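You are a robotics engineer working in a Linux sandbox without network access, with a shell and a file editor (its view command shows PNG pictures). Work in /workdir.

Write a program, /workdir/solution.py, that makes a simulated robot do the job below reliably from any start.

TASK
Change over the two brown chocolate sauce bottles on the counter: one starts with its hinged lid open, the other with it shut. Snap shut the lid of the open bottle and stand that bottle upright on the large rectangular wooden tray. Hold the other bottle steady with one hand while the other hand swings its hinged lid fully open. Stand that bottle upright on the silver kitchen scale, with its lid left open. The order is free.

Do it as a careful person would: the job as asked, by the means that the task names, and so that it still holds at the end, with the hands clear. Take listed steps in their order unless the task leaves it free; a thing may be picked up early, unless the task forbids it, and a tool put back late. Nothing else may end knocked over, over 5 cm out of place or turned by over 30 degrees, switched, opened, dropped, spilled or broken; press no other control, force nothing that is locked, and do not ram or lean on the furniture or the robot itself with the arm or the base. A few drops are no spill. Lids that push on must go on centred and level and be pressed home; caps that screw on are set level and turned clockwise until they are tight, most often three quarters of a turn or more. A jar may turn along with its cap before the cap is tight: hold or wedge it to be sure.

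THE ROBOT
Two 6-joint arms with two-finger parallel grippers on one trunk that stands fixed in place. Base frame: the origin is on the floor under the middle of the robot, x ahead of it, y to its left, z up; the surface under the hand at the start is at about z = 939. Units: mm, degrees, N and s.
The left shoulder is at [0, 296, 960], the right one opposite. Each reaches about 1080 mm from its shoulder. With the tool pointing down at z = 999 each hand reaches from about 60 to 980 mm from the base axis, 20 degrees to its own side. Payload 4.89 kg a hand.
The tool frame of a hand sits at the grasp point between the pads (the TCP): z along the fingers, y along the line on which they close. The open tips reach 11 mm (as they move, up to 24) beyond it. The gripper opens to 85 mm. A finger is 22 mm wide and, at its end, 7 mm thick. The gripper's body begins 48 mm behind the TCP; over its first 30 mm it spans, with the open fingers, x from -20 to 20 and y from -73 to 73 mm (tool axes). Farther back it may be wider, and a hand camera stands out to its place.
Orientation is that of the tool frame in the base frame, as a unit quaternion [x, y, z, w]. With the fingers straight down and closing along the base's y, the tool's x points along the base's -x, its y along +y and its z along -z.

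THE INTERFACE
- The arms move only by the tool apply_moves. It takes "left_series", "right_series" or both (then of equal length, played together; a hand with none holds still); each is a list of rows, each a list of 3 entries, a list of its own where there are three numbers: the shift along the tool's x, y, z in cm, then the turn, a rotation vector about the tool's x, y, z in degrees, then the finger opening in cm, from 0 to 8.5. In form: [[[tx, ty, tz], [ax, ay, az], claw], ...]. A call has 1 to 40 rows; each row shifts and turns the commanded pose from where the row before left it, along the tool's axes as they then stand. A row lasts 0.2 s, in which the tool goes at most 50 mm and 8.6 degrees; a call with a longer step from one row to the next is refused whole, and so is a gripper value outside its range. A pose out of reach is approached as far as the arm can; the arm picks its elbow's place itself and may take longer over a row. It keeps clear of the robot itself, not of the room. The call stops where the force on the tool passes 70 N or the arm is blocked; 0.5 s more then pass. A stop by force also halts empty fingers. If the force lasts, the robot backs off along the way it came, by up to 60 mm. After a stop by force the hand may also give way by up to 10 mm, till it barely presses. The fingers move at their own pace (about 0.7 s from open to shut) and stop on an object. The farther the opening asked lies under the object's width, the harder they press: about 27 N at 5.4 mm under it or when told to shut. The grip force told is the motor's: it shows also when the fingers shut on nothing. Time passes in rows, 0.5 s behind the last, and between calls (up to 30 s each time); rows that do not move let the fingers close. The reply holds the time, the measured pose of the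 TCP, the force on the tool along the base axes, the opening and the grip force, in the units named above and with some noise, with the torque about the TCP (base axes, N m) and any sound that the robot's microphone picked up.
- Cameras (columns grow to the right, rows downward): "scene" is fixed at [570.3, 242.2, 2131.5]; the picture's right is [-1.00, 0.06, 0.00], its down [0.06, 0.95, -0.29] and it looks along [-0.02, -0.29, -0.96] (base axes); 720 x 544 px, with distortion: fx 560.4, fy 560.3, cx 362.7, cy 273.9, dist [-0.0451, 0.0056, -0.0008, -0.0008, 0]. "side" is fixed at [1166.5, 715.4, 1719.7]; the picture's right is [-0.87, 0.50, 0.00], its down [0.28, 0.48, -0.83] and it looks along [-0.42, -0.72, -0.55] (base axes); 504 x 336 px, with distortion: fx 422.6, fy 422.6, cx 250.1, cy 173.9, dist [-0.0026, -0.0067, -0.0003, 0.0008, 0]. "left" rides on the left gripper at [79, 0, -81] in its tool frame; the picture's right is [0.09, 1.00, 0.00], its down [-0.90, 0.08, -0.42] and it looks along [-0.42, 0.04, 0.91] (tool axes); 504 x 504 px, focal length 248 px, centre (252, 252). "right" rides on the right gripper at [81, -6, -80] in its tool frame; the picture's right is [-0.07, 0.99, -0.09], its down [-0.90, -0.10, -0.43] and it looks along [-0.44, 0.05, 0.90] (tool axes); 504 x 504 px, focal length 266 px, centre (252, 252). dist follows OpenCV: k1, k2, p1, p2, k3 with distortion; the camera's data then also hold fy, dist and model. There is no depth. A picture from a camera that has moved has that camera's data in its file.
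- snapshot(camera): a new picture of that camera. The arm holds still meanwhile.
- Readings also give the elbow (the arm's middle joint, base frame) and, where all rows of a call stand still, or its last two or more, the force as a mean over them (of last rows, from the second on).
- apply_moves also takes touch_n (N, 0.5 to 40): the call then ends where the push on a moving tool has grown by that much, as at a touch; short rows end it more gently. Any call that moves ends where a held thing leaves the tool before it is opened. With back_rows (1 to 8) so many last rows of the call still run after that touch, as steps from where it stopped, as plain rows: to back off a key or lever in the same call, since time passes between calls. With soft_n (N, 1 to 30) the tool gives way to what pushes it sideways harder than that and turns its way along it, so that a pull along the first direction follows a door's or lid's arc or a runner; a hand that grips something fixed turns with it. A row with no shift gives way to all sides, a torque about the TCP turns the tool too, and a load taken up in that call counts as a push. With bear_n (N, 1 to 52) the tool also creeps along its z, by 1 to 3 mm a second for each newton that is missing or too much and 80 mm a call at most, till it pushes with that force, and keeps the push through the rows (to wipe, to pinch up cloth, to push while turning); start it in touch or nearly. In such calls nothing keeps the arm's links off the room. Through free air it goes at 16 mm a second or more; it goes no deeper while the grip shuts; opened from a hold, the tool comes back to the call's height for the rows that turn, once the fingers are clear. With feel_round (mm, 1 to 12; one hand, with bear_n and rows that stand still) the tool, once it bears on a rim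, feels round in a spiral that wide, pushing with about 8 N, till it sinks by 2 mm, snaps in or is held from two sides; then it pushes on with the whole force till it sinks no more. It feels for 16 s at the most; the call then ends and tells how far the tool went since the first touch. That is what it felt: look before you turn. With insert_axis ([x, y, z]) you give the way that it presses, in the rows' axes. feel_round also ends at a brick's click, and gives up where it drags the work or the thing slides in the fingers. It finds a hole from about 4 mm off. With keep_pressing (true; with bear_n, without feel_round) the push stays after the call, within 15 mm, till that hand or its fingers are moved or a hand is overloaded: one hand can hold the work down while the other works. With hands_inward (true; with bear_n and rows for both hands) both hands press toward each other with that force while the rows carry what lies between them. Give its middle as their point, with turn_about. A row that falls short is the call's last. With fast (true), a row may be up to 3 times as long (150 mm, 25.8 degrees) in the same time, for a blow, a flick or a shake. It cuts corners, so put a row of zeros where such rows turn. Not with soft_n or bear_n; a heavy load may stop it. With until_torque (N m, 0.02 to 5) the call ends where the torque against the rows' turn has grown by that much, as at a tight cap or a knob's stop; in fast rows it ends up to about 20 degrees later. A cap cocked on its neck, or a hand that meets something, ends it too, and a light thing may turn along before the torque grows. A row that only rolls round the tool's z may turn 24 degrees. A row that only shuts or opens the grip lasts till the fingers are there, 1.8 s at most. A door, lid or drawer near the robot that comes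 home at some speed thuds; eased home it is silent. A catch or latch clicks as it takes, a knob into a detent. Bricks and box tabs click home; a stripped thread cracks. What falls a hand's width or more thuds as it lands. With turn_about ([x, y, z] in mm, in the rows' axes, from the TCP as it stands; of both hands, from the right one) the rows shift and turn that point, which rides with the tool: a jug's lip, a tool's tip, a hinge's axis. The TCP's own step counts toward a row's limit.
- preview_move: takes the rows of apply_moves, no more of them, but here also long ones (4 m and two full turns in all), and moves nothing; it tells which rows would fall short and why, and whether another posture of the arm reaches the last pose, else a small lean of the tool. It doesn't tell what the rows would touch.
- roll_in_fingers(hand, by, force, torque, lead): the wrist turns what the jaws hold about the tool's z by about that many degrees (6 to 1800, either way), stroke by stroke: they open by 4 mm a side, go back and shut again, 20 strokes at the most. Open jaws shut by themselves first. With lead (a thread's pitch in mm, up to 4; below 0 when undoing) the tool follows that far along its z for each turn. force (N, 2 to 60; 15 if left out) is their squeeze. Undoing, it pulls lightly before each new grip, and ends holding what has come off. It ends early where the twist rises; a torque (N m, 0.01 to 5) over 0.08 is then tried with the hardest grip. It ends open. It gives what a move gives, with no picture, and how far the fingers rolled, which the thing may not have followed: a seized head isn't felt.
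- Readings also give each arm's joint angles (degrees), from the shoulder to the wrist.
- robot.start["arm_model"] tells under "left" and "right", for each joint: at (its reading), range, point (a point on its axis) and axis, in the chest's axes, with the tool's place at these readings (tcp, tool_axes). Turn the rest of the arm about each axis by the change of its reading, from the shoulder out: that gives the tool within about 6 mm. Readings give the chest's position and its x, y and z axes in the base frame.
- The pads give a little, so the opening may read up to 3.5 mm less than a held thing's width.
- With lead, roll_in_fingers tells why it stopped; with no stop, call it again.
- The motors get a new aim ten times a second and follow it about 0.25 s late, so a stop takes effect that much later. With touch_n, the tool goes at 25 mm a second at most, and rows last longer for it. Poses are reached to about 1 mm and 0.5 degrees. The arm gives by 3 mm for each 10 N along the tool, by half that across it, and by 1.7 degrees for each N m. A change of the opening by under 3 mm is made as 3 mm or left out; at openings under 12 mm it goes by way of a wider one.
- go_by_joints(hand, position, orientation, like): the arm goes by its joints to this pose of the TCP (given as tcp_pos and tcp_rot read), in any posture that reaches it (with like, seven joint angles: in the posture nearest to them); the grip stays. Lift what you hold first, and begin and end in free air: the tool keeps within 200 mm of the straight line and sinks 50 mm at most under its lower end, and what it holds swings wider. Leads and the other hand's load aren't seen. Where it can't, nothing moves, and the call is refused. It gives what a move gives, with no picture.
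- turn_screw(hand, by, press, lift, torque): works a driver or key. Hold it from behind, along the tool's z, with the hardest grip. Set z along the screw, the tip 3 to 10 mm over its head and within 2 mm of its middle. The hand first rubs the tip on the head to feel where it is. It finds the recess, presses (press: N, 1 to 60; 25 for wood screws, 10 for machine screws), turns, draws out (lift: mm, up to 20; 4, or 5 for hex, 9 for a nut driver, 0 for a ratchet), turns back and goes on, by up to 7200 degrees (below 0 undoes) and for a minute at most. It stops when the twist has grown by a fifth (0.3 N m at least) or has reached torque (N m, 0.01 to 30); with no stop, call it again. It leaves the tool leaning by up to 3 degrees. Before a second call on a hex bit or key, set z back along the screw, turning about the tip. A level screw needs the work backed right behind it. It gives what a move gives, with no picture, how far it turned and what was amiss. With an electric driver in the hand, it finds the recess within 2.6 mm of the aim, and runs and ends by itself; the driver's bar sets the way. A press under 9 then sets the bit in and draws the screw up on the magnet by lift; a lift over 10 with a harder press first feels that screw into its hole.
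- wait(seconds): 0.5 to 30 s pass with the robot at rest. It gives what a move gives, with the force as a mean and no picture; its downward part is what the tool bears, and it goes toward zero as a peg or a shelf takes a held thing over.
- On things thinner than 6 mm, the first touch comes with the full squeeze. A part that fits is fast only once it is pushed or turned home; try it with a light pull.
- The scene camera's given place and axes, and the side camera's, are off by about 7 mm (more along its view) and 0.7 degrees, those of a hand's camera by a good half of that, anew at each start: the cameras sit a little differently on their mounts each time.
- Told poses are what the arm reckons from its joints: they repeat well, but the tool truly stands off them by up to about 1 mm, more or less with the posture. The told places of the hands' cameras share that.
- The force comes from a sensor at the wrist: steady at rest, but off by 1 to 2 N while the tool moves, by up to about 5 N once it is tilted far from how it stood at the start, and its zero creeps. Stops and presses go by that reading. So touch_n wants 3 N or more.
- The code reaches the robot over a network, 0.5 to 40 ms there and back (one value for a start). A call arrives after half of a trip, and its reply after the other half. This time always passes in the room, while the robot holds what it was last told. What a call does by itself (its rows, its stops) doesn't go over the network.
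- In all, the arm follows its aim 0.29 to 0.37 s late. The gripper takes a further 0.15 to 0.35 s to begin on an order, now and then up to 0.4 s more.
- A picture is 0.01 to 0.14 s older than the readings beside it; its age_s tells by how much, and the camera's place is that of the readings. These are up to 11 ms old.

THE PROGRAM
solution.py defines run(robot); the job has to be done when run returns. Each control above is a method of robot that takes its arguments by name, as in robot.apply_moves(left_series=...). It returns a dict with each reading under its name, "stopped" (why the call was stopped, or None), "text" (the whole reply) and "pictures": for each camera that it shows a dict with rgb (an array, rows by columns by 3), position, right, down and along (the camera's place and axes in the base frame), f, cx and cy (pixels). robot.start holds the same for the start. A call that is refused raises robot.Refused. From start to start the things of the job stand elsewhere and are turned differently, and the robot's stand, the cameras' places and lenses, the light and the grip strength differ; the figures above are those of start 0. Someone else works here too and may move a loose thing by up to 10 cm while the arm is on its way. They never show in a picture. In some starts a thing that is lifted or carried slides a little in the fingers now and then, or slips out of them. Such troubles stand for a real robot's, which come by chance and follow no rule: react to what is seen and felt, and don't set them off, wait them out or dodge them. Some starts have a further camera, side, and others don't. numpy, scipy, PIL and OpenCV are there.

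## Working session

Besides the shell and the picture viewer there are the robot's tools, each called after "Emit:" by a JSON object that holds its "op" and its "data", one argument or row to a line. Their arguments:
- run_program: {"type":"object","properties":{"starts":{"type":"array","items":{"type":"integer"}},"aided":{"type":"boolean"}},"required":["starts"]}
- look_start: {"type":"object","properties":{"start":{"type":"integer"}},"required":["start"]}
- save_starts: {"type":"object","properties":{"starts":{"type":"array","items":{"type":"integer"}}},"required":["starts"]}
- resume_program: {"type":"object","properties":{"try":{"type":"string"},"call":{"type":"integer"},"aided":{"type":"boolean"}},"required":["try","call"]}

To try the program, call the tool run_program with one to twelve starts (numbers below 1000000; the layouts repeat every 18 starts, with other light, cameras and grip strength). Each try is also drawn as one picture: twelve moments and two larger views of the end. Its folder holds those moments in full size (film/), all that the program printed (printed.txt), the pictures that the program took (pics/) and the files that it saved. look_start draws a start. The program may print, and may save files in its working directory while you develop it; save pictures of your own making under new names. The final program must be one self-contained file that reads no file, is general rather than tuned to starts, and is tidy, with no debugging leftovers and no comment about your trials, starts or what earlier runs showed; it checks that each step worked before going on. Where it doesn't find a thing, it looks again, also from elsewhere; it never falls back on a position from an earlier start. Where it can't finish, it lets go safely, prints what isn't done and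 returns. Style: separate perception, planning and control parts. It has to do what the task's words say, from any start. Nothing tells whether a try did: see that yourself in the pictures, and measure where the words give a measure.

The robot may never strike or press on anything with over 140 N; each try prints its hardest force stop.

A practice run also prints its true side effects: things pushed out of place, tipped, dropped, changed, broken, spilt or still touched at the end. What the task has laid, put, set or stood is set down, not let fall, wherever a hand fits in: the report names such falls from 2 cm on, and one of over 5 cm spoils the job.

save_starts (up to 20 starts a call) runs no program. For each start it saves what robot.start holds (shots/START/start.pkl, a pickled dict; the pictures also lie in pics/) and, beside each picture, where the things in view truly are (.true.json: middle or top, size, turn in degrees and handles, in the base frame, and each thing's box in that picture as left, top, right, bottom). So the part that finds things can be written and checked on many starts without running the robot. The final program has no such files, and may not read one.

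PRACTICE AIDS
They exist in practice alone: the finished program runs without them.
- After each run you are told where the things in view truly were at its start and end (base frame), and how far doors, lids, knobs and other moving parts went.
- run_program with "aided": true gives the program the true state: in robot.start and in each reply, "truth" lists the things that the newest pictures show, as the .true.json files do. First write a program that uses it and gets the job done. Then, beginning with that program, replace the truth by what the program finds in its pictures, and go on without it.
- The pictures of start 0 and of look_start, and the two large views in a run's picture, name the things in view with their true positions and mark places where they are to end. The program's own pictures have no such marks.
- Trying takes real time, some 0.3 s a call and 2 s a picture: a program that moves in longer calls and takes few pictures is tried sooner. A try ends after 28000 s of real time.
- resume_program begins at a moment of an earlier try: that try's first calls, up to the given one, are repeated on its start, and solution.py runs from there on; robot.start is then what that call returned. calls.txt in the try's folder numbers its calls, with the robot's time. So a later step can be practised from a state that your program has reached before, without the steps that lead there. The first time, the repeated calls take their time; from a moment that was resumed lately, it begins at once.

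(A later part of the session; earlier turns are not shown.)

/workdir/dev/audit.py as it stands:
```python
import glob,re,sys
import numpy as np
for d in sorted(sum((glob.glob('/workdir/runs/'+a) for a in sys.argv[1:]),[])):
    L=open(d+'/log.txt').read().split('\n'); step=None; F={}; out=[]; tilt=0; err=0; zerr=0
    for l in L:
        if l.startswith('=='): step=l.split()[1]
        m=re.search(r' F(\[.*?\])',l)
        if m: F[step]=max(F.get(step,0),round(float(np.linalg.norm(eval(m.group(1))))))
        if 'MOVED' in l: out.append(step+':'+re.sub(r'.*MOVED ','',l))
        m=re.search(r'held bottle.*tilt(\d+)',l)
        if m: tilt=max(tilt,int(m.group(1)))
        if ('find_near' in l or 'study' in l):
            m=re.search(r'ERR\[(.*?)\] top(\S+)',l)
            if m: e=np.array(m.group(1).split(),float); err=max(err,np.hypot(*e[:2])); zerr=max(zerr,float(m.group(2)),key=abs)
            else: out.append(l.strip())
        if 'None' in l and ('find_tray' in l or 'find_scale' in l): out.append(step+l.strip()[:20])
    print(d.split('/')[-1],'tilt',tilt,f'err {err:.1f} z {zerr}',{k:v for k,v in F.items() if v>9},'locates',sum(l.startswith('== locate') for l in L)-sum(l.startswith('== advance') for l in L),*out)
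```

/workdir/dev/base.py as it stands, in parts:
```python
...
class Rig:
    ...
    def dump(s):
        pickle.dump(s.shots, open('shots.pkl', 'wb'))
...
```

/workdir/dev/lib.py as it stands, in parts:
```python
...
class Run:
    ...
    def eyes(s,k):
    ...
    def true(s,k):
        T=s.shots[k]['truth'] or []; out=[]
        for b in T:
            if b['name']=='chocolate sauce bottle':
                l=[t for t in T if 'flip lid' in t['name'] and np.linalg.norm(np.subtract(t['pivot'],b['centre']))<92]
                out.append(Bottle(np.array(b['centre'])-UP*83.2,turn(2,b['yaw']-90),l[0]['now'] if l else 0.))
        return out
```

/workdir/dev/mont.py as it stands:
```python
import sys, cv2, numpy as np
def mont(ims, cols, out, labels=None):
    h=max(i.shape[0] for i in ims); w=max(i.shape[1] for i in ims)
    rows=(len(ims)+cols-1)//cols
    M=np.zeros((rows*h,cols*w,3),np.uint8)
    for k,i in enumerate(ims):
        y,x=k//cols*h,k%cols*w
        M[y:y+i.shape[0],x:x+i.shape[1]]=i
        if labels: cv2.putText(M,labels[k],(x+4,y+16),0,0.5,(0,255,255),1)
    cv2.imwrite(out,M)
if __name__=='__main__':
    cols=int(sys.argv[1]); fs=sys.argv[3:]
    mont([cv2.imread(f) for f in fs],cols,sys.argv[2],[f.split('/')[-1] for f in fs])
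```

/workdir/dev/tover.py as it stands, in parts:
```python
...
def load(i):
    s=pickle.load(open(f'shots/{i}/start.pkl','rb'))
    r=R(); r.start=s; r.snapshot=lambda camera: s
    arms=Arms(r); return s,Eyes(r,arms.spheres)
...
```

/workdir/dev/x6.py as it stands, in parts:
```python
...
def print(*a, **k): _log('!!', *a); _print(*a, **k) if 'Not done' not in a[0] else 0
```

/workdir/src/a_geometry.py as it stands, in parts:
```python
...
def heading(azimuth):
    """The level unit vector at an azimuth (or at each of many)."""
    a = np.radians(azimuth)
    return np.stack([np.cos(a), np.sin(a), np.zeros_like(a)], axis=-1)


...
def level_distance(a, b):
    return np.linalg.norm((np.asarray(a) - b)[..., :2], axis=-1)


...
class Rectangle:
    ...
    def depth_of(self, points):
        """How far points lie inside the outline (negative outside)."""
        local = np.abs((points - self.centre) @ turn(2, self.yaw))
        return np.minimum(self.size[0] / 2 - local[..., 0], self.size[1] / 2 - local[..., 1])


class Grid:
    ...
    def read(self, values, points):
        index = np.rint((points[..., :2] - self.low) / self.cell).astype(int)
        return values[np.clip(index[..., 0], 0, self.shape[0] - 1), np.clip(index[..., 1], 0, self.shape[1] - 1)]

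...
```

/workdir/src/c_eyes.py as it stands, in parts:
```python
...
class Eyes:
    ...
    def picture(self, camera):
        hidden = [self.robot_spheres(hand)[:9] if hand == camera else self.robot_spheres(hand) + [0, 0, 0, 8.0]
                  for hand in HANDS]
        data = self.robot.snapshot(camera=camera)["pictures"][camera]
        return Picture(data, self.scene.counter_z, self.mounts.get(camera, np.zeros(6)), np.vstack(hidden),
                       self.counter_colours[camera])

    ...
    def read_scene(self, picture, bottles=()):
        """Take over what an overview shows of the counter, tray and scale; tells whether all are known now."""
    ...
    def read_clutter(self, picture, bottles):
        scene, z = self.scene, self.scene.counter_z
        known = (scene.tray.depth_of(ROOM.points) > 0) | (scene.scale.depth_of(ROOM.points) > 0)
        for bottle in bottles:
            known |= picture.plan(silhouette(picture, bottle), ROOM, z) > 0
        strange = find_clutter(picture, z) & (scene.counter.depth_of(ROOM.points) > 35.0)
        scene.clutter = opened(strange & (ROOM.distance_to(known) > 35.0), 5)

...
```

View /workdir/v/a.png

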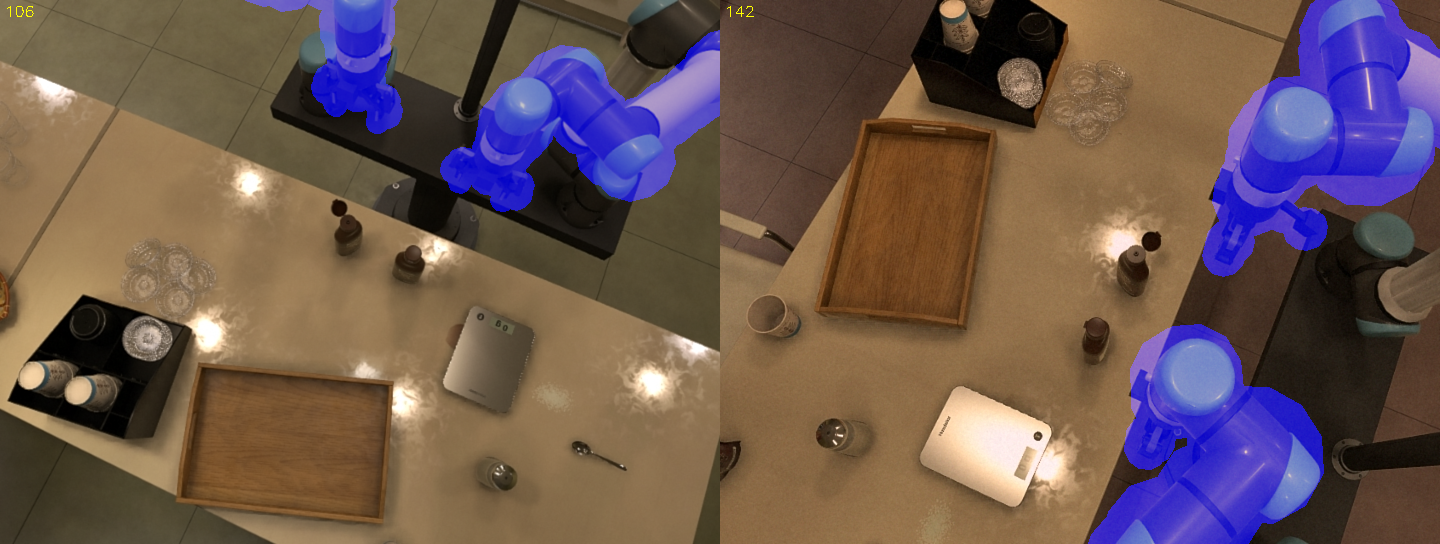

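```bash
cd /workdir && python3 - <<'E'
import sys; sys.path.insert(0,'dev')
from tover import *
R_=[]
for i in range(100,160):
    s,e=load(i)
    for c in ('scene','left','right'):
        im=s['pictures'][c]['rgb'].astype(np.float32); p=e.picture(c); cc=e.counter_colours[c][0]
        g=im.mean(2); noise=np.median(np.abs(g-cv2.GaussianBlur(g,(0,0),1.5)))/np.exp(cc[1])
        R_.append((i,c,np.exp(cc[1]),cc[0]-cc[1],cc[1]-cc[2],noise*100,(im.max(2)>250).mean()*100,s['pictures'][c]['f']/(s['pictures'][c]['position'][2]-939 if c=='scene' else 500)))
for k,n in enumerate(('bright','red','yellow','noise','sat','res')):
  for grp in (('scene',),('left','right')):
    o=sorted([r for r in R_ if r[1] in grp],key=lambda r:r[2+k]); print(n,grp[0],[(r[0],round(float(r[2+k]),2)) for r in o[:2]+o[-2:]])
E
```

```text
bright scene [(123, 90.36), (121, 103.66), (139, 156.24), (103, 167.31)]
bright left [(131, 90.26), (113, 97.0), (114, 159.16), (105, 177.3)]
red scene [(108, 0.01), (102, 0.03), (121, 0.22), (142, 0.25)]
red left [(105, -0.01), (159, 0.02), (113, 0.23), (126, 0.24)]
yellow scene [(159, 0.22), (105, 0.24), (153, 0.51), (141, 0.51)]
yellow left [(144, 0.22), (126, 0.23), (114, 0.54), (141, 0.58)]
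noise scene [(139, 0.42), (133, 0.45), (107, 1.41), (121, 1.46)]
noise left [(129, 0.37), (101, 0.38), (141, 1.41), (131, 1.53)]
sat scene [(100, 0.0), (102, 0.0), (131, 1.74), (149, 2.87)]
sat left [(101, 0.0), (102, 0.0), (105, 0.45), (116, 0.46)]
res scene [(114, 0.33), (127, 0.35), (112, 0.57), (125, 0.59)]
res left [(107, 0.46), (104, 0.46), (130, 0.57), (121, 0.57)]
```

Emit:
{"op": "run_program", "data": {
  "starts": [106,142,121,131,105,141,126,114,149,123],
  "aided": true
}}

```text
start 106: the program ran to its end; ended at 247 s after 108 calls; force stops 0; side effects: none; picture: runs/026_start106/film.png
truly, at the start (base frame, mm): second chocolate sauce bottle flip lid middle [489.0, -151.0, 1114.0], turned to 140.2 degrees (shut 0.0, open 150.0); chocolate sauce bottle middle [507.0, -120.0, 1020.0], turned 151.0 degrees; wooden tray middle [997.0, -40.0, 967.0], turned -70.0 degrees; chocolate sauce bottle middle [513.0, 43.0, 1020.0], turned 95.0 degrees; chocolate sauce bottle flip lid middle [514.0, 43.0, 1107.0], turned to -0.0 degrees (shut 0.0, open 150.0); kitchen scale pan top [641.0, 311.0, 954.0], turned -88.0 degrees; kitchen scale tare button middle [539.0, 253.0, 956.0], slid to -0.0 (shut 0.0, open 2.0); kitchen scale middle [623.0, 310.0, 945.0], turned -88.0 degrees
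truly, at the end (base frame, mm): second chocolate sauce bottle flip lid middle [958.0, -69.0, 1116.0], turned to -0.0 degrees (shut 0.0, open 150.0); chocolate sauce bottle middle [958.0, -69.0, 1029.0], turned 19.0 degrees; wooden tray middle [997.0, -40.0, 967.0], turned -70.0 degrees; chocolate sauce bottle middle [649.0, 306.0, 1038.0], turned -12.0 degrees; chocolate sauce bottle flip lid middle [657.0, 342.0, 1129.0], turned to 150.0 degrees (shut 0.0, open 150.0); kitchen scale pan top [641.0, 311.0, 954.0], turned -88.0 degrees; kitchen scale tare button middle [539.0, 253.0, 956.0], slid to -0.0 (shut 0.0, open 2.0); kitchen scale middle [623.0, 310.0, 945.0], turned -88.0 degrees
truly, parts that move: second chocolate sauce bottle flip lid turns from 0 (shut) to 150 (open) degrees: 140.2 at the start, -0 to 140.2 on the way, -0 at the end; chocolate sauce bottle flip lid turns from 0 (shut) to 150 (open) degrees: -0 at the start, -0 to 150 on the way, 150 at the end; kitchen scale tare button slides from 0 (shut) to 2 (open) mm: -0 at the start, -0 to -0 on the way, -0 at the end

start 142: the program ran to its end; ended at 237 s after 101 calls; force stops 0; side effects: none; picture: runs/026_start142/film.png
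truly, at the start (base frame, mm): second chocolate sauce bottle flip lid middle [489.0, -151.0, 1114.0], turned to 140.2 degrees (shut 0.0, open 150.0); chocolate sauce bottle middle [507.0, -120.0, 1020.0], turned 151.0 degrees; wooden tray middle [997.0, -40.0, 967.0], turned -70.0 degrees; chocolate sauce bottle middle [513.0, 43.0, 1020.0], turned 95.0 degrees; chocolate sauce bottle flip lid middle [514.0, 43.0, 1107.0], turned to -0.0 degrees (shut 0.0, open 150.0); kitchen scale pan top [641.0, 311.0, 954.0], turned -88.0 degrees; kitchen scale tare button middle [539.0, 253.0, 956.0], slid to -0.0 (shut 0.0, open 2.0)
truly, at the end (base frame, mm): second chocolate sauce bottle flip lid middle [1002.0, -35.0, 1116.0], turned to -0.0 degrees (shut 0.0, open 150.0); chocolate sauce bottle middle [1002.0, -35.0, 1029.0], turned 19.0 degrees; wooden tray middle [997.0, -40.0, 967.0], turned -70.0 degrees; chocolate sauce bottle middle [643.0, 314.0, 1038.0], turned -11.0 degrees; chocolate sauce bottle flip lid middle [650.0, 351.0, 1129.0], turned to 150.0 degrees (shut 0.0, open 150.0); kitchen scale pan top [641.0, 311.0, 954.0], turned -88.0 degrees; kitchen scale tare button middle [539.0, 253.0, 956.0], slid to -0.0 (shut 0.0, open 2.0); kitchen scale middle [623.0, 310.0, 945.0], turned -88.0 degrees
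truly, parts that move: second chocolate sauce bottle flip lid turns from 0 (shut) to 150 (open) degrees: 140.2 at the start, -0 to 140.2 on the way, -0 at the end; chocolate sauce bottle flip lid turns from 0 (shut) to 150 (open) degrees: -0 at the start, -0 to 150 on the way, 150 at the end; kitchen scale tare button slides from 0 (shut) to 2 (open) mm: -0 at the start, -0 to -0 on the way, -0 at the end

start 121: the program ran to its end; ended at 323 s after 148 calls; force stops 0; side effects: none; picture: runs/026_start121/film.png
truly, at the start (base frame, mm): second chocolate sauce bottle flip lid middle [600.0, -139.0, 1119.0], turned to 150.0 degrees (shut 0.0, open 150.0); chocolate sauce bottle middle [584.0, -173.0, 1028.0], turned -26.0 degrees; wooden tray middle [926.0, -145.0, 976.0], turned 95.0 degrees; chocolate sauce bottle middle [529.0, -41.0, 1028.0], turned -9.0 degrees; chocolate sauce bottle flip lid middle [530.0, -39.0, 1124.0], turned to 24.0 degrees (shut 0.0, open 150.0); kitchen scale pan top [706.0, 220.0, 963.0], turned -89.0 degrees; kitchen scale tare button middle [603.0, 162.0, 964.0], slid to -0.0 (shut 0.0, open 2.0)
truly, at the end (base frame, mm): second chocolate sauce bottle flip lid middle [931.0, -144.0, 1125.0], turned to -0.0 degrees (shut 0.0, open 150.0); chocolate sauce bottle middle [930.0, -143.0, 1037.0], turned 19.0 degrees; wooden tray middle [926.0, -145.0, 976.0], turned 95.0 degrees; chocolate sauce bottle middle [709.0, 219.0, 1046.0], turned -22.0 degrees; chocolate sauce bottle flip lid middle [723.0, 253.0, 1137.0], turned to 150.0 degrees (shut 0.0, open 150.0); kitchen scale pan top [706.0, 220.0, 963.0], turned -89.0 degrees; kitchen scale tare button middle [603.0, 162.0, 964.0], slid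 to -0.0 (shut 0.0, open 2.0)
truly, parts that move: second chocolate sauce bottle flip lid turns from 0 (shut) to 150 (open) degrees: 150 at the start, -0 to 150 on the way, -0 at the end; chocolate sauce bottle flip lid turns from 0 (shut) to 150 (open) degrees: 24 at the start, 23.7 to 150 on the way, 150 at the end; kitchen scale tare button slides from 0 (shut) to 2 (open) mm: -0 at the start, -0 to -0 on the way, -0 at the end; top counter chest drawer slides from 0 (shut) to 475 (open) mm: 0 at the start, 0 to 0 on the way, 0 at the end; second counter chest drawer slides from 0 (shut) to 475 (open) mm: 0 at the start, 0 to 0 on the way, 0 at the end
Looking again, because the bottle slipped or touched something.
Looking again, because the bottle's weight wasn't felt.
Looking again, because the bottle slipped or touched something.

start 131: the program ran to its end; ended at 247 s after 106 calls; force stops 0; side effects: none; picture: runs/026_start131/film.png
truly, at the start (base frame, mm): second chocolate sauce bottle flip lid middle [511.0, -263.0, 1116.0], turned to 138.9 degrees (shut 0.0, open 150.0); chocolate sauce bottle middle [543.0, -248.0, 1022.0], turned 115.0 degrees; wooden tray middle [930.0, -174.0, 969.0], turned 87.0 degrees; chocolate sauce bottle middle [572.0, -136.0, 1022.0], turned 106.0 degrees; chocolate sauce bottle flip lid middle [573.0, -136.0, 1109.0], turned to -0.0 degrees (shut 0.0, open 150.0); kitchen scale pan top [651.0, 199.0, 956.0], turned -87.0 degrees; kitchen scale tare button middle [551.0, 139.0, 958.0], slid to -0.0 (shut 0.0, open 2.0); kitchen scale middle [634.0, 198.0, 947.0], turned -87.0 degrees
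truly, at the end (base frame, mm): second chocolate sauce bottle flip lid middle [929.0, -169.0, 1118.0], turned to -0.0 degrees (shut 0.0, open 150.0); chocolate sauce bottle middle [929.0, -169.0, 1031.0], turned 19.0 degrees; wooden tray middle [930.0, -174.0, 969.0], turned 87.0 degrees; chocolate sauce bottle middle [658.0, 201.0, 1040.0], turned -21.0 degrees; chocolate sauce bottle flip lid middle [671.0, 236.0, 1131.0], turned to 150.0 degrees (shut 0.0, open 150.0); kitchen scale pan top [651.0, 199.0, 956.0], turned -87.0 degrees; kitchen scale tare button middle [551.0, 139.0, 958.0], slid to -0.0 (shut 0.0, open 2.0)
truly, parts that move: second chocolate sauce bottle flip lid turns from 0 (shut) to 150 (open) degrees: 138.9 at the start, -0 to 139 on the way, -0 at the end; chocolate sauce bottle flip lid turns from 0 (shut) to 150 (open) degrees: -0 at the start, -0 to 150 on the way, 150 at the end; kitchen scale tare button slides from 0 (shut) to 2 (open) mm: -0 at the start, -0 to -0 on the way, -0 at the end

start 105: the program ran to its end; ended at 236 s after 101 calls; force stops 0; side effects: none; picture: runs/026_start105/film.png
truly, at the start (base frame, mm): second chocolate sauce bottle flip lid middle [545.0, -116.0, 1111.0], turned to 150.0 degrees (shut 0.0, open 150.0); chocolate sauce bottle middle [565.0, -84.0, 1020.0], turned 149.0 degrees; wooden tray middle [944.0, -118.0, 967.0], turned 8.0 degrees; chocolate sauce bottle middle [529.0, 98.0, 1020.0], turned 80.0 degrees; chocolate sauce bottle flip lid middle [529.0, 98.0, 1107.0], turned to -0.0 degrees (shut 0.0, open 150.0); kitchen scale pan top [691.0, 340.0, 954.0], turned -92.0 degrees; kitchen scale tare button middle [585.0, 289.0, 956.0], slid to -0.0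 (shut 0.0, open 2.0); kitchen scale middle [673.0, 341.0, 945.0], turned -92.0 degrees
truly, at the end (base frame, mm): second chocolate sauce bottle flip lid middle [960.0, -124.0, 1116.0], turned to -0.0 degrees (shut 0.0, open 150.0); chocolate sauce bottle middle [960.0, -124.0, 1029.0], turned 18.0 degrees; wooden tray middle [944.0, -118.0, 967.0], turned 8.0 degrees; chocolate sauce bottle middle [699.0, 340.0, 1038.0], turned -12.0 degrees; chocolate sauce bottle flip lid middle [707.0, 376.0, 1129.0], turned to 150.0 degrees (shut 0.0, open 150.0); kitchen scale pan top [691.0, 340.0, 954.0], turned -92.0 degrees; kitchen scale tare button middle [585.0, 289.0, 956.0], slid to -0.0 (shut 0.0, open 2.0)
truly, parts that move: second chocolate sauce bottle flip lid turns from 0 (shut) to 150 (open) degrees: 150 at the start, -0 to 150 on the way, -0 at the end; chocolate sauce bottle flip lid turns from 0 (shut) to 150 (open) degrees: -0 at the start, -0 to 150 on the way, 150 at the end; kitchen scale tare button slides from 0 (shut) to 2 (open) mm: -0 at the start, -0 to -0 on the way, -0 at the end

start 141: the program ran to its end; ended at 236 s after 101 calls; force stops 0; side effects: none; picture: runs/026_start141/film.png
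truly, at the start (base frame, mm): second chocolate sauce bottle flip lid middle [545.0, -116.0, 1111.0], turned to 150.0 degrees (shut 0.0, open 150.0); chocolate sauce bottle middle [565.0, -84.0, 1020.0], turned 149.0 degrees; wooden tray middle [944.0, -118.0, 967.0], turned 8.0 degrees; chocolate sauce bottle middle [529.0, 98.0, 1020.0], turned 80.0 degrees; chocolate sauce bottle flip lid middle [529.0, 98.0, 1107.0], turned to -0.0 degrees (shut 0.0, open 150.0); kitchen scale pan top [691.0, 340.0, 954.0], turned -92.0 degrees; kitchen scale tare button middle [585.0, 289.0, 956.0], slid to -0.0 (shut 0.0, open 2.0); kitchen scale middle [673.0, 341.0, 945.0], turned -92.0 degrees
truly, at the end (base frame, mm): second chocolate sauce bottle flip lid middle [943.0, -122.0, 1116.0], turned to -0.0 degrees (shut 0.0, open 150.0); chocolate sauce bottle middle [943.0, -122.0, 1029.0], turned 18.0 degrees; wooden tray middle [944.0, -118.0, 967.0], turned 8.0 degrees; chocolate sauce bottle middle [695.0, 334.0, 1038.0], turned -12.0 degrees; chocolate sauce bottle flip lid middle [703.0, 371.0, 1129.0], turned to 150.0 degrees (shut 0.0, open 150.0); kitchen scale pan top [691.0, 340.0, 954.0], turned -92.0 degrees; kitchen scale tare button middle [585.0, 289.0, 956.0], slid to -0.0 (shut 0.0, open 2.0)
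truly, parts that move: second chocolate sauce bottle flip lid turns from 0 (shut) to 150 (open) degrees: 150 at the start, -0 to 150 on the way, -0 at the end; chocolate sauce bottle flip lid turns from 0 (shut) to 150 (open) degrees: -0 at the start, -0 to 150 on the way, 150 at the end; kitchen scale tare button slides from 0 (shut) to 2 (open) mm: -0 at the start, -0 to -0 on the way, -0 at the end

start 126: the program ran to its end; ended at 266 s after 120 calls; force stops 0; side effects: none; picture: runs/026_start126/film.png
truly, at the start (base frame, mm): second chocolate sauce bottle flip lid middle [561.0, -233.0, 1115.0], turned to 143.4 degrees (shut 0.0, open 150.0); chocolate sauce bottle middle [569.0, -197.0, 1022.0], turned 169.0 degrees; wooden tray middle [913.0, -154.0, 970.0], turned 165.0 degrees; chocolate sauce bottle middle [603.0, -9.0, 1022.0], turned 121.0 degrees; chocolate sauce bottle flip lid middle [602.0, -10.0, 1116.0], turned to 18.0 degrees (shut 0.0, open 150.0); kitchen scale pan top [688.0, 233.0, 957.0], turned -93.0 degrees; kitchen scale tare button middle [582.0, 183.0, 958.0], slid to -0.0 (shut 0.0, open 2.0); kitchen scale middle [670.0, 234.0, 948.0], turned -93.0 degrees
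truly, at the end (base frame, mm): second chocolate sauce bottle flip lid middle [911.0, -146.0, 1119.0], turned to -0.0 degrees (shut 0.0, open 150.0); chocolate sauce bottle middle [911.0, -146.0, 1031.0], turned 20.0 degrees; wooden tray middle [913.0, -154.0, 970.0], turned 165.0 degrees; chocolate sauce bottle middle [682.0, 235.0, 1040.0], turned -17.0 degrees; chocolate sauce bottle flip lid middle [693.0, 271.0, 1131.0], turned to 150.0 degrees (shut 0.0, open 150.0); kitchen scale pan top [688.0, 233.0, 957.0], turned -93.0 degrees; kitchen scale tare button middle [582.0, 183.0, 958.0], slid to -0.0 (shut 0.0, open 2.0)
truly, parts that move: second chocolate sauce bottle flip lid turns from 0 (shut) to 150 (open) degrees: 143.4 at the start, -0 to 143.5 on the way, -0 at the end; chocolate sauce bottle flip lid turns from 0 (shut) to 150 (open) degrees: 18 at the start, 17.5 to 150 on the way, 150 at the end; kitchen scale tare button slides from 0 (shut) to 2 (open) mm: -0 at the start, -0 to -0 on the way, -0 at the end
Looking again, because the bottle's weight wasn't felt.

start 114: the program ran to its end; ended at 272 s after 118 calls; force stops 0; side effects: none; picture: runs/026_start114/film.png
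truly, at the start (base frame, mm): second chocolate sauce bottle flip lid middle [520.0, -198.0, 1114.0], turned to 145.9 degrees (shut 0.0, open 150.0); chocolate sauce bottle middle [483.0, -200.0, 1021.0], turned -86.0 degrees; wooden tray middle [1025.0, 87.0, 969.0], turned 5.0 degrees; chocolate sauce bottle middle [592.0, 50.0, 1021.0], turned 103.0 degrees; chocolate sauce bottle flip lid middle [593.0, 50.0, 1109.0], turned to -0.0 degrees (shut 0.0, open 150.0); kitchen scale pan top [640.0, 326.0, 956.0], turned -86.0 degrees; kitchen scale tare button middle [541.0, 264.0, 957.0], slid to -0.0 (shut 0.0, open 2.0); kitchen scale middle [622.0, 325.0, 947.0], turned -86.0 degrees
truly, at the end (base frame, mm): second chocolate sauce bottle flip lid middle [966.0, 59.0, 1118.0], turned to -0.0 degrees (shut 0.0, open 150.0); chocolate sauce bottle middle [966.0, 59.0, 1030.0], turned 156.0 degrees; wooden tray middle [1025.0, 87.0, 969.0], turned 5.0 degrees; chocolate sauce bottle middle [633.0, 329.0, 1039.0], turned -10.0 degrees; chocolate sauce bottle flip lid middle [640.0, 366.0, 1131.0], turned to 150.0 degrees (shut 0.0, open 150.0); kitchen scale pan top [640.0, 326.0, 956.0], turned -86.0 degrees; kitchen scale tare button middle [541.0, 264.0, 957.0], slid to -0.0 (shut 0.0, open 2.0); kitchen scale middle [622.0, 325.0, 947.0], turned -86.0 degrees
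truly, parts that move: second chocolate sauce bottle flip lid turns from 0 (shut) to 150 (open) degrees: 145.9 at the start, -0 to 146 on the way, -0 at the end; chocolate sauce bottle flip lid turns from 0 (shut) to 150 (open) degrees: -0 at the start, -0 to 150 on the way, 150 at the end; kitchen scale tare button slides from 0 (shut) to 2 (open) mm: -0 at the start, -0 to -0 on the way, -0 at the end; top counter chest drawer slides from 0 (shut) to 475 (open) mm: 0 at the start, 0 to 0 on the way, 0 at the end; second counter chest drawer slides from 0 (shut) to 475 (open) mm: 0 at the start, 0 to 0 on the way, 0 at the end
Looking again, because the bottle slipped or touched something.
Looking again, because the bottle slipped or touched something.

start 149: the program ran to its end; ended at 245 s after 103 calls; force stops 0; side effects: none; picture: runs/026_start149/film.png
truly, at the start (base frame, mm): second chocolate sauce bottle flip lid middle [511.0, -263.0, 1116.0], turned to 138.9 degrees (shut 0.0, open 150.0); chocolate sauce bottle middle [543.0, -248.0, 1022.0], turned 115.0 degrees; wooden tray middle [930.0, -174.0, 969.0], turned 87.0 degrees; chocolate sauce bottle middle [572.0, -136.0, 1022.0], turned 106.0 degrees; chocolate sauce bottle flip lid middle [573.0, -136.0, 1109.0], turned to -0.0 degrees (shut 0.0, open 150.0); kitchen scale pan top [651.0, 199.0, 956.0], turned -87.0 degrees; kitchen scale tare button middle [551.0, 139.0, 958.0], slid to -0.0 (shut 0.0, open 2.0)
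truly, at the end (base frame, mm): second chocolate sauce bottle flip lid middle [926.0, -168.0, 1118.0], turned to -0.0 degrees (shut 0.0, open 150.0); chocolate sauce bottle middle [925.0, -168.0, 1031.0], turned 19.0 degrees; wooden tray middle [930.0, -174.0, 969.0], turned 87.0 degrees; chocolate sauce bottle middle [655.0, 196.0, 1040.0], turned -20.0 degrees; chocolate sauce bottle flip lid middle [668.0, 231.0, 1131.0], turned to 150.0 degrees (shut 0.0, open 150.0); kitchen scale pan top [651.0, 199.0, 956.0], turned -87.0 degrees; kitchen scale tare button middle [551.0, 139.0, 958.0], slid to -0.0 (shut 0.0, open 2.0)
truly, parts that move: second chocolate sauce bottle flip lid turns from 0 (shut) to 150 (open) degrees: 138.9 at the start, -0 to 139 on the way, -0 at the end; chocolate sauce bottle flip lid turns from 0 (shut) to 150 (open) degrees: -0 at the start, -0 to 150 on the way, 150 at the end; kitchen scale tare button slides from 0 (shut) to 2 (open) mm: -0 at the start, -0 to -0 on the way, -0 at the end

start 123: the program ran to its end; ended at 229 s after 101 calls; force stops 0; side effects: none; picture: runs/026_start123/film.png
truly, at the start (base frame, mm): second chocolate sauce bottle flip lid middle [545.0, -116.0, 1111.0], turned to 150.0 degrees (shut 0.0, open 150.0); chocolate sauce bottle middle [565.0, -84.0, 1020.0], turned 149.0 degrees; wooden tray middle [944.0, -118.0, 967.0], turned 8.0 degrees; chocolate sauce bottle middle [529.0, 98.0, 1020.0], turned 80.0 degrees; chocolate sauce bottle flip lid middle [529.0, 98.0, 1107.0], turned to -0.0 degrees (shut 0.0, open 150.0); kitchen scale pan top [691.0, 340.0, 954.0], turned -92.0 degrees; kitchen scale tare button middle [585.0, 289.0, 956.0], slid to -0.0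 (shut 0.0, open 2.0); kitchen scale middle [673.0, 341.0, 945.0], turned -92.0 degrees
truly, at the end (base frame, mm): second chocolate sauce bottle flip lid middle [947.0, -119.0, 1116.0], turned to -0.0 degrees (shut 0.0, open 150.0); chocolate sauce bottle middle [947.0, -119.0, 1029.0], turned 18.0 degrees; wooden tray middle [944.0, -118.0, 967.0], turned 8.0 degrees; chocolate sauce bottle middle [695.0, 333.0, 1038.0], turned -12.0 degrees; chocolate sauce bottle flip lid middle [703.0, 369.0, 1129.0], turned to 150.0 degrees (shut 0.0, open 150.0); kitchen scale pan top [691.0, 340.0, 954.0], turned -92.0 degrees; kitchen scale tare button middle [585.0, 289.0, 956.0], slid to -0.0 (shut 0.0, open 2.0)
truly, parts that move: second chocolate sauce bottle flip lid turns from 0 (shut) to 150 (open) degrees: 150 at the start, -0 to 150 on the way, -0 at the end; chocolate sauce bottle flip lid turns from 0 (shut) to 150 (open) degrees: -0 at the start, -0 to 150 on the way, 150 at the end; kitchen scale tare button slides from 0 (shut) to 2 (open) mm: -0 at the start, -0 to -0 on the way, -0 at the end
```

```bash
cd /workdir && python3 dev/audit.py '026*' | cut -c1-200; cat > dev/scenes.py <<'E'
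exec(open('/workdir/dev/lib.py').read())
out={}
for d in sorted(glob.glob('/workdir/runs/018*')+glob.glob('/workdir/runs/019*')+glob.glob('/workdir/runs/022*')+glob.glob('/workdir/runs/026*')):
    i=int(d.split('start')[1])%18
    r=Run(d); K=[k for k,s in enumerate(r.shots) if s['cam']=='scene' and s['step']=='look_over']
    if not K or i in out: continue
    e=r.eyes(K[0]); B=r.true(K[0]); p=e.picture('scene'); e.read_scene(p,B); e.read_clutter(p,B); S=e.scene
    out[i]=dict(z=S.counter_z,counter=vars(S.counter),tray=vars(S.tray),scale=vars(S.scale),clutter=S.clutter,start=r.start)
    print(i,[(round(float(S.counter.depth_of(b.foot))),round(float(S.tray.depth_of(b.foot))),round(float(S.scale.depth_of(b.foot))),round(b.foot[1])) for b in sorted(B,key=lambda b:-b.lid)],round(level_distance(B[0].foot,B[1].foot)),round(400+(S.tray.centre-S.counter.centre)@heading(S.counter.yaw)),round(float(S.counter.depth_of(S.scale.centre))))
pickle.dump(out,open('/tmp/scenes.pkl','wb'))
E
python3 dev/scenes.py | sort -n
```

```text
026_start105 tilt 1 err 1.0 z -3.4 {} locates 0
026_start106 tilt 1 err 1.0 z -2.2 {} locates 1
026_start114 tilt 1 err 2.3 z -2.7 {} locates 0
026_start121 tilt 1 err 1.3 z -1.7 {} locates 0
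026_start123 tilt 1 err 1.3 z -2.6 {} locates 0
026_start126 tilt 0 err 1.5 z -3.3 {} locates 0 stand_down:bottle [600, -5, 1023] by [-3.  4.  1.] tilt1
026_start131 tilt 1 err 2.1 z -1.7 {} locates 0
026_start141 tilt 1 err 1.2 z -1.3 {} locates 0
026_start142 tilt 1 err 0.8 z -0.8 {} locates 0
026_start149 tilt 2 err 0.8 z -1.1 {} locates 0
0 [(176, -91, -348, -197), (200, -107, -159, -9)] 191 517 254
1 [(182, -147, -379, -112), (200, -120, -215, 53)] 165 557 247
2 [(252, -102, -344, -302), (132, -244, -239, -208)] 160 628 240
3 [(192, -206, -391, -228), (59, -316, -191, -23)] 240 633 229
4 [(172, -186, -376, -160), (217, -141, -123, 96)] 257 513 240
5 [(142, -225, -358, -248), (178, -202, -247, -136)] 116 531 257
6 [(69, -333, -426, -200), (197, -202, -186, 50)] 273 634 248
7 [(264, -59, -356, -201), (112, -214, -148, 15)] 257 553 244
8 [(146, -170, -439, -204), (76, -245, -144, 96)] 303 548 256
9 [(271, -142, -292, -156), (189, -220, -250, -105)] 92 565 257
10 [(250, -68, -443, -228), (185, -163, -194, 17)] 257 563 276
11 [(101, -205, -361, -296), (176, -193, -136, -75)] 236 585 245
12 [(214, -132, -429, -286), (172, -143, -171, -26)] 261 574 246
13 [(155, -184, -304, -173), (104, -227, -171, -41)] 143 494 266
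14 [(262, -225, -269, -124), (250, -230, -68, 77)] 201 648 234
15 [(162, -141, -342, -84), (119, -148, -162, 98)] 186 544 255
16 [(104, -334, -342, -120), (117, -272, -179, 43)] 163 600 241
17 [(256, -72, -285, -39), (149, -151, -161, 77)] 163 572 244
```

```bash
cd /workdir && wc -l src/*.py && cat dev/build.sh && cat src/a_geometry.py src/b_scene.py
```

```text
  135 src/a_geometry.py
  204 src/b_scene.py
  255 src/c_bottle.py
  146 src/c_eyes.py
  371 src/d_plan.py
  111 src/e_arms.py
  284 src/f_job.py
 1506 total
#!/bin/bash
cd /workdir; if [ "$1" = final ]; then cat src/[a-f]*.py > solution.py; else cat src/[a-f]*.py dev/trace.py $@ > solution.py; fi; python3 -c "import solution" && wc -l solution.py
"""Change over two sauce bottles: shut one and stand it on the tray, open the other and stand it on the scale.

Each bottle is first turned by its cap to a pose that suits both arms. One hand then holds its body while the
other works the lid with shut fingertips, and the holding hand carries it to its goal.
Units are mm, degrees and N; places are in the robot's base frame.
"""
from collections import namedtuple
from contextlib import contextmanager, suppress
from copy import copy
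from dataclasses import dataclass, replace

import cv2
import numpy as np
from scipy import ndimage
from scipy.spatial.transform import Rotation

# ======================================================================================================
# Geometry and the shapes of the things
# ======================================================================================================

HANDS = ("left", "right")
OTHER = {"left": "right", "right": "left"}
SIDE = {"left": 1.0, "right": -1.0}
UP = np.array([0.0, 0.0, 1.0])

ROUGH_COUNTER_Z = 939.0
TRAY_SIZE, TRAY_FLOOR, TRAY_SIDE, TRAY_RIM, TRAY_WALL = (460.0, 310.0), 12.0, 45.0, 62.0, 12.0
SCALE_SIZE, SCALE_TOP, PAN_OFFSET = (220.0, 170.0), 18.0, 18.0

# A bottle's frame has its origin under its foot, x from the hinge to the tab and z along its neck.
BODY_DEPTH, BODY_WIDTH = 46.0, 72.0
CAP_RADIUS, CAP_BOTTOM, CAP_TOP = 17.75, 153.5, 166.3
HINGE = np.array([-18.7, 0.0, 167.5])
LID_TOP, TAB_END, TAB_WIDTH, TAB_LEVELS = 175.3, 22.0, 13.0, (169.0, 171.0)
LID_OPEN = 150.0
LABEL_LEVELS, LABEL_WIDTH = (18.0, 78.0), 57.0
BODY_SECTIONS = (  # height, half depth, half width, squareness
    (0.0, 19.0, 32.0, 3.0), (6.0, 23.0, 36.0, 3.0), (100.0, 23.0, 36.0, 3.0), (112.0, 21.5, 32.5, 2.8),
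    (128.0, 18.0, 24.5, 2.4), (153.5, 15.5, 15.5, 2.0))


def wrap(angle):
    return (angle + 180.0) % 360.0 - 180.0


def heading(azimuth):
    """The level unit vector at an azimuth (or at each of many)."""
    a = np.radians(azimuth)
    return np.stack([np.cos(a), np.sin(a), np.zeros_like(a)], axis=-1)


def azimuth_of(vector):
    vector = np.asarray(vector)
    return np.degrees(np.arctan2(vector[..., 1], vector[..., 0]))


def level_distance(a, b):
    return np.linalg.norm((np.asarray(a) - b)[..., :2], axis=-1)


def turn(axis, angle):
    """The matrix of a turn about the x (0), y (1) or z (2) axis."""
    c, s = np.cos(np.radians(angle)), np.sin(np.radians(angle))
    i, j = (axis + 1) % 3, (axis + 2) % 3
    matrix = np.eye(3)
    matrix[i, i], matrix[i, j], matrix[j, i], matrix[j, j] = c, -s, s, c
    return matrix


def tool_axes(azimuth, pitch=90.0):
    """Fingers pointing along an azimuth and `pitch` below the level, closing level, the camera under them."""
    return turn(2, azimuth) @ turn(1, 90.0 + pitch)


@dataclass(frozen=True, eq=False)
class Bottle:
    foot: np.ndarray
    axes: np.ndarray
    lid: float = 0.0
    size: float = 1.0

    @property
    def front(self):
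        """The azimuth from the hinge to the tab of the shut lid."""
        return float(azimuth_of(self.axes[:, 0]))

    @property
    def upright(self):
        return self.axes[2, 2] > np.cos(np.radians(15.0))

    def at(self, height):
        return self.foot + self.axes[:, 2] * height * self.size

    def place(self, points, on_lid=False):
        """Base-frame places of points given in the frame of the shut bottle."""
        swung = (points - HINGE) @ turn(1, -self.lid).T + HINGE
        return self.foot + self.size * np.where(np.asarray(on_lid)[..., None], swung, points) @ self.axes.T


@dataclass(frozen=True, eq=False)
class Rectangle:
    centre: np.ndarray
    yaw: float
    size: tuple

    def depth_of(self, points):
        """How far points lie inside the outline (negative outside)."""
        local = np.abs((points - self.centre) @ turn(2, self.yaw))
        return np.minimum(self.size[0] / 2 - local[..., 0], self.size[1] / 2 - local[..., 1])


class Grid:
    """A level grid over a part of the counter; rows go along x, columns along y."""

    def __init__(self, low, high, cell):
        self.low, self.cell = np.array(low[:2], float), cell
        x, y = np.meshgrid(np.arange(low[0], high[0], cell), np.arange(low[1], high[1], cell), indexing="ij")
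        self.points = np.stack([x, y, np.zeros_like(x)], axis=-1)
        self.shape = x.shape

    @classmethod
    def around(cls, centre, reach, cell):
        return cls(centre - reach, centre + reach, cell)

    def read(self, values, points):
        index = np.rint((points[..., :2] - self.low) / self.cell).astype(int)
        return values[np.clip(index[..., 0], 0, self.shape[0] - 1), np.clip(index[..., 1], 0, self.shape[1] - 1)]

    def distance_to(self, mask):
        return ndimage.distance_transform_edt(~mask) * self.cell if mask.any() else np.full(self.shape, 1e4)


ROOM = Grid((250.0, -850.0), (1450.0, 850.0), 3.0)


# ======================================================================================================
# Perception: pictures, the tray, the scale and the free counter
# ======================================================================================================

def ramp(value, low, high):
    return np.clip((value - low) / (high - low), 0.0, 1.0)


def disc(radius):
    width = 2 * int(round(radius)) + 1
    return cv2.getStructuringElement(cv2.MORPH_ELLIPSE, (width, width))


def opened(mask, radius):
    return cv2.morphologyEx(mask.astype(np.uint8), cv2.MORPH_OPEN, disc(radius)) > 0


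def largest_part(mask):
    labels, count = ndimage.label(mask)
    return labels == 1 + np.argmax(np.bincount(labels.ravel())[1:]) if count else mask


class Picture:
    """A picture with its camera. Colours are kept as logarithms, relative to the counter's colour.

    `mount` corrects the camera's told place (mm) and axes (degrees), both in the camera's own axes.
    `hidden` holds spheres (x, y, z, radius) that stand for the parts of the robot.
    `counter_colours` collects the counter's colour in each picture of this camera; their median is used.
    """

    def __init__(self, data, counter_z, mount, hidden, counter_colours):
        self.position = np.array(data["position"], float)
        self.axes = np.column_stack([data["right"], data["down"], data["along"]])
        self.focal = np.array([data["f"], data.get("fy", data["f"])], float)
        self.centre = np.array([data["cx"], data["cy"]], float) - 0.5
        self.distortion = data.get("dist")
        self.mount = mount
        rgb = cv2.GaussianBlur(np.asarray(data["rgb"], np.float32), (0, 0), 0.8)
        self.shape = rgb.shape[:2]
        self.seen = self._unhidden(hidden)
        self.colour = np.log(rgb + 8.0)
        counter_colours.append(self._counter_colour(counter_z))
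        self.colour -= np.median(counter_colours, axis=0)
        self.light = self.colour[..., 1].copy()
        self.red = self.colour[..., 0] - self.light
        self.yellow = self.light - self.colour[..., 2]

    def project(self, points, mount=None):
        mount = self.mount if mount is None else mount
        local = (points - self.position) @ self.axes - mount[:3]
        a, b, c = np.radians(mount[3:])
        local = local @ np.array([[1.0, -c, b], [c, 1.0, -a], [-b, a, 1.0]])
        flat = np.clip(local[..., :2] / np.maximum(local[..., 2:], 1.0), -3.0, 3.0)
        if self.distortion is not None:
            k1, k2, p1, p2, k3 = self.distortion
            x, y = flat[..., 0], flat[..., 1]
            r2 = np.minimum(x * x + y * y, 1.3)
            gain = 1 + r2 * (k1 + r2 * (k2 + r2 * k3))
            flat = np.stack([x * gain + 2 * p1 * x * y + p2 * (r2 + 2 * x * x),
                             y * gain + 2 * p2 * x * y + p1 * (r2 + 2 * y * y)], axis=-1)
        return flat * self.focal + self.centre

    @staticmethod
    def at_pixels(layer, pixels):
        """A layer's values at a two-dimensional array of pixels; zero outside the picture."""
        pixels = pixels.astype(np.float32)
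        return cv2.remap(np.asarray(layer, np.float32), pixels[..., 0], pixels[..., 1], cv2.INTER_LINEAR)

    def plan(self, layer, grid, z):
        """A layer as it lies on the level plane at height z."""
        return self.at_pixels(layer, self.project(grid.points + UP * z))

    def _unhidden(self, spheres):
        seen = np.ones(self.shape, np.uint8)
        ring = heading(np.arange(0.0, 360.0, 30.0))[:, :2]
        for *centre, radius in spheres:
            ray = np.array(centre) - self.position
            if ray @ self.axes[:, 2] > radius:
                across = np.linalg.svd(ray[None])[2][1:]
                cv2.fillConvexPoly(seen, np.int32(self.project(centre + radius * ring @ across)), 0)
        return seen.astype(np.float32)

    def _counter_colour(self, counter_z):
        """The commonest colour of the bright surface ahead of the robot."""
        grid = Grid((460.0, -550.0), (900.0, 550.0), 8.0)
        samples = self.plan(self.colour, grid, counter_z)[self.plan(self.seen, grid, counter_z) > 0.99]
        if len(samples) < 100:
            samples = self.colour[::8, ::8].reshape(-1, 3)
        red = samples[:, 0] - samples[:, 1]
        samples = samples[red < np.percentile(red, 20) + 0.1]
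        samples = samples[samples[:, 1] >= np.percentile(samples[:, 1], 30)]
        return np.median(samples, axis=0)


def best_rectangle(layer, seen, grid, size, likely, contrast):
    """The rectangle of about this size whose four sides best follow edges of a plan view, and its score (0 to 1)."""
    layer = cv2.GaussianBlur(layer, (0, 0), 0.7).reshape(*grid.shape, -1)
    along_x, along_y = np.gradient(layer, grid.cell, axis=(0, 1))
    seen = cv2.erode(np.uint8(seen), disc(3)) > 0

    def edges_across(azimuth):
        c, s, _ = heading(azimuth)
        across = np.linalg.norm(along_x * c + along_y * s, axis=2)
        aslant = np.linalg.norm(along_y * c - along_x * s, axis=2)
        strength = np.maximum(across - 2.0 * aslant, 0.0)
        return np.where(seen, strength / (strength + contrast), 0.25).astype(np.float32)

    def score(yaw, gain, slack):
        product = np.ones(grid.shape, np.float32)
        for azimuth, span, length in ((yaw, size[0], size[1]), (yaw + 90.0, size[1], size[0])):
            reach = int(0.42 * length / grid.cell)
            line = np.zeros((2 * reach + 1,) * 2, np.uint8)
            ends = np.int32(16 * (reach + np.outer([-1, 1], reach * heading(azimuth + 90.0)[1::-1])))
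            cv2.line(line, tuple(map(int, ends[0])), tuple(map(int, ends[1])), 255, 1, cv2.LINE_AA, 4)
            sides = cv2.filter2D(cv2.dilate(edges_across(azimuth), disc(slack)), -1, np.float32(line / line.sum()))
            for row, column in np.outer([-1, 1], heading(azimuth)[:2] * gain * span / 2 / grid.cell):
                shift = np.float32([[1, 0, column], [0, 1, row]])
                product *= np.maximum(cv2.warpAffine(sides, shift, grid.shape[::-1]), 0.0)
        product = cv2.GaussianBlur(product, (0, 0), 1.0) * likely
        best = np.unravel_index(np.argmax(product), grid.shape)
        return product[best] ** 0.25, Rectangle(grid.points[best], yaw, (size[0] * gain, size[1] * gain))

    def best_of(options):
        return max((score(*option) for option in options), key=lambda found: found[0])

    rough = best_of((yaw, 1.0, 2) for yaw in np.arange(0.0, 180.0, 4.0))[1]
    rough = best_of((rough.yaw + change, 1.0, 1) for change in np.arange(-3.0, 3.1))[1]
    quality, found = best_of((rough.yaw, gain, 1) for gain in (0.94, 0.96, 0.98, 1.0, 1.02, 1.04, 1.06))
    return found, quality


def search_area(before, reach):
    """A grid round the place where a thing was last seen, and how likely the thing is at each of its points now."""
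    grid = Grid.around(before.centre, reach, ROOM.cell)
    distance = level_distance(grid.points, before.centre)
    return grid, 0.4 * (distance < 140.0) + 0.6 * np.exp(-0.5 * (distance / 12.0) ** 2)


def find_tray(picture, counter_z, before):
    z = counter_z + TRAY_SIDE
    grid, likely = search_area(before, 420.0) if before else (ROOM, None)
    warmth = picture.plan(picture.red + 0.5 * picture.yellow, grid, z)
    seen = picture.plan(picture.seen, grid, z) > 0.99
    if not before:
        likely = opened((cv2.GaussianBlur(warmth, (0, 0), 2.0) > 0.13) & seen, 70.0 / grid.cell)
    tray, quality = best_rectangle(warmth, seen, grid, TRAY_SIZE, likely, 0.01)
    inside = (tray.depth_of(grid.points) > 30.0) & seen
    return tray if quality > 0.3 and np.sum(warmth[inside] > 0.1) > 0.8 * inside.sum() else None


def find_scale(picture, counter_z, tray, before):
    """The scale, its yaw pointing from the display to the pan."""
    z = counter_z + SCALE_TOP
    grid, likely = search_area(before, 291.0) if before else (ROOM, None)
    colour = picture.plan(np.dstack([picture.light, 2.0 * picture.red, 2.0 * picture.yellow]), grid, z)
    seen = picture.plan(picture.seen, grid, z) > 0.99
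    light = np.ascontiguousarray(colour[..., 0])
    if not before:
        black = ndimage.uniform_filter(np.float32((light < -1.2) & seen), int(150.0 / grid.cell))
        likely = seen & (black < 0.08) & (grid.points[..., 0] > 450.0) & (level_distance(grid.points, 0.0) < 1150.0)
    likely = likely * (tray.depth_of(grid.points) < -60.0)
    scale, quality = best_rectangle(colour, seen, grid, SCALE_SIZE, likely, 0.015)
    if quality < 0.35:
        return None
    if before:
        backward = abs(wrap(scale.yaw - before.yaw)) > 90.0
    else:
        marks = cv2.morphologyEx(light, cv2.MORPH_BLACKHAT, disc(14.0 / grid.cell)) * seen
        lengthwise = (grid.points - scale.centre) @ heading(scale.yaw)
        face = scale.depth_of(grid.points) > 12.0
        backward = marks[face & (lengthwise > 60.0)].mean() > marks[face & (lengthwise < -60.0)].mean()
    return replace(scale, yaw=wrap(scale.yaw + 180.0 * backward))


def find_counter(picture, counter_z):
    """The counter top: what lies behind the farthest long straight edge across the space close to the robot."""
    offsets, across = np.arange(280.0, 600.0, 3.0), np.arange(-550.0, 551.0, 5.0)
    slants = np.arange(-15.0, 15.1, 0.5)
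    strength = np.zeros((len(slants), len(offsets)))
    for row, slant in zip(strength, slants):
        pixels = picture.project(offsets[:, None, None] * heading(slant) + across[:, None] * heading(slant + 90.0)
                                 + UP * counter_z)
        seen = ndimage.minimum_filter(picture.at_pixels(picture.seen, pixels), 7) > 0.99
        rise = ndimage.gaussian_filter(picture.at_pixels(picture.light, pixels), (1.0, 2.0), order=(1, 0))
        for i in np.flatnonzero(seen.sum(axis=1) > 90):
            row[i] = np.percentile(rise[i, seen[i]], 30)
    best = strength.max(axis=0)
    peaks = np.flatnonzero((best == ndimage.maximum_filter(best, 9)) & (best > 0.012))
    if not len(peaks):
        return None
    slant = slants[np.argmax(strength[:, peaks[-1]])]
    return Rectangle(heading(slant) * (offsets[peaks[-1]] + 400.0), slant, (800.0, 1700.0))


def find_clutter(picture, counter_z):
    """A mask over the room's grid of all that doesn't look like bare counter."""
    red, yellow, light, seen = (cv2.GaussianBlur(picture.plan(layer, ROOM, counter_z), (0, 0), 1.0)
                                for layer in (picture.red, picture.yellow, picture.light, picture.seen))
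    slope = np.hypot(*np.gradient(light, ROOM.cell))
    plain = (np.abs(red) < 0.08) & (np.abs(yellow) < 0.14) & (light > -0.6) & (slope < 0.012)
    shiny = (ndimage.minimum_filter(light, 5) > -0.2) & (red < 0.08)
    return opened(~plain & ~shiny & (seen > 0.99), 4)
```

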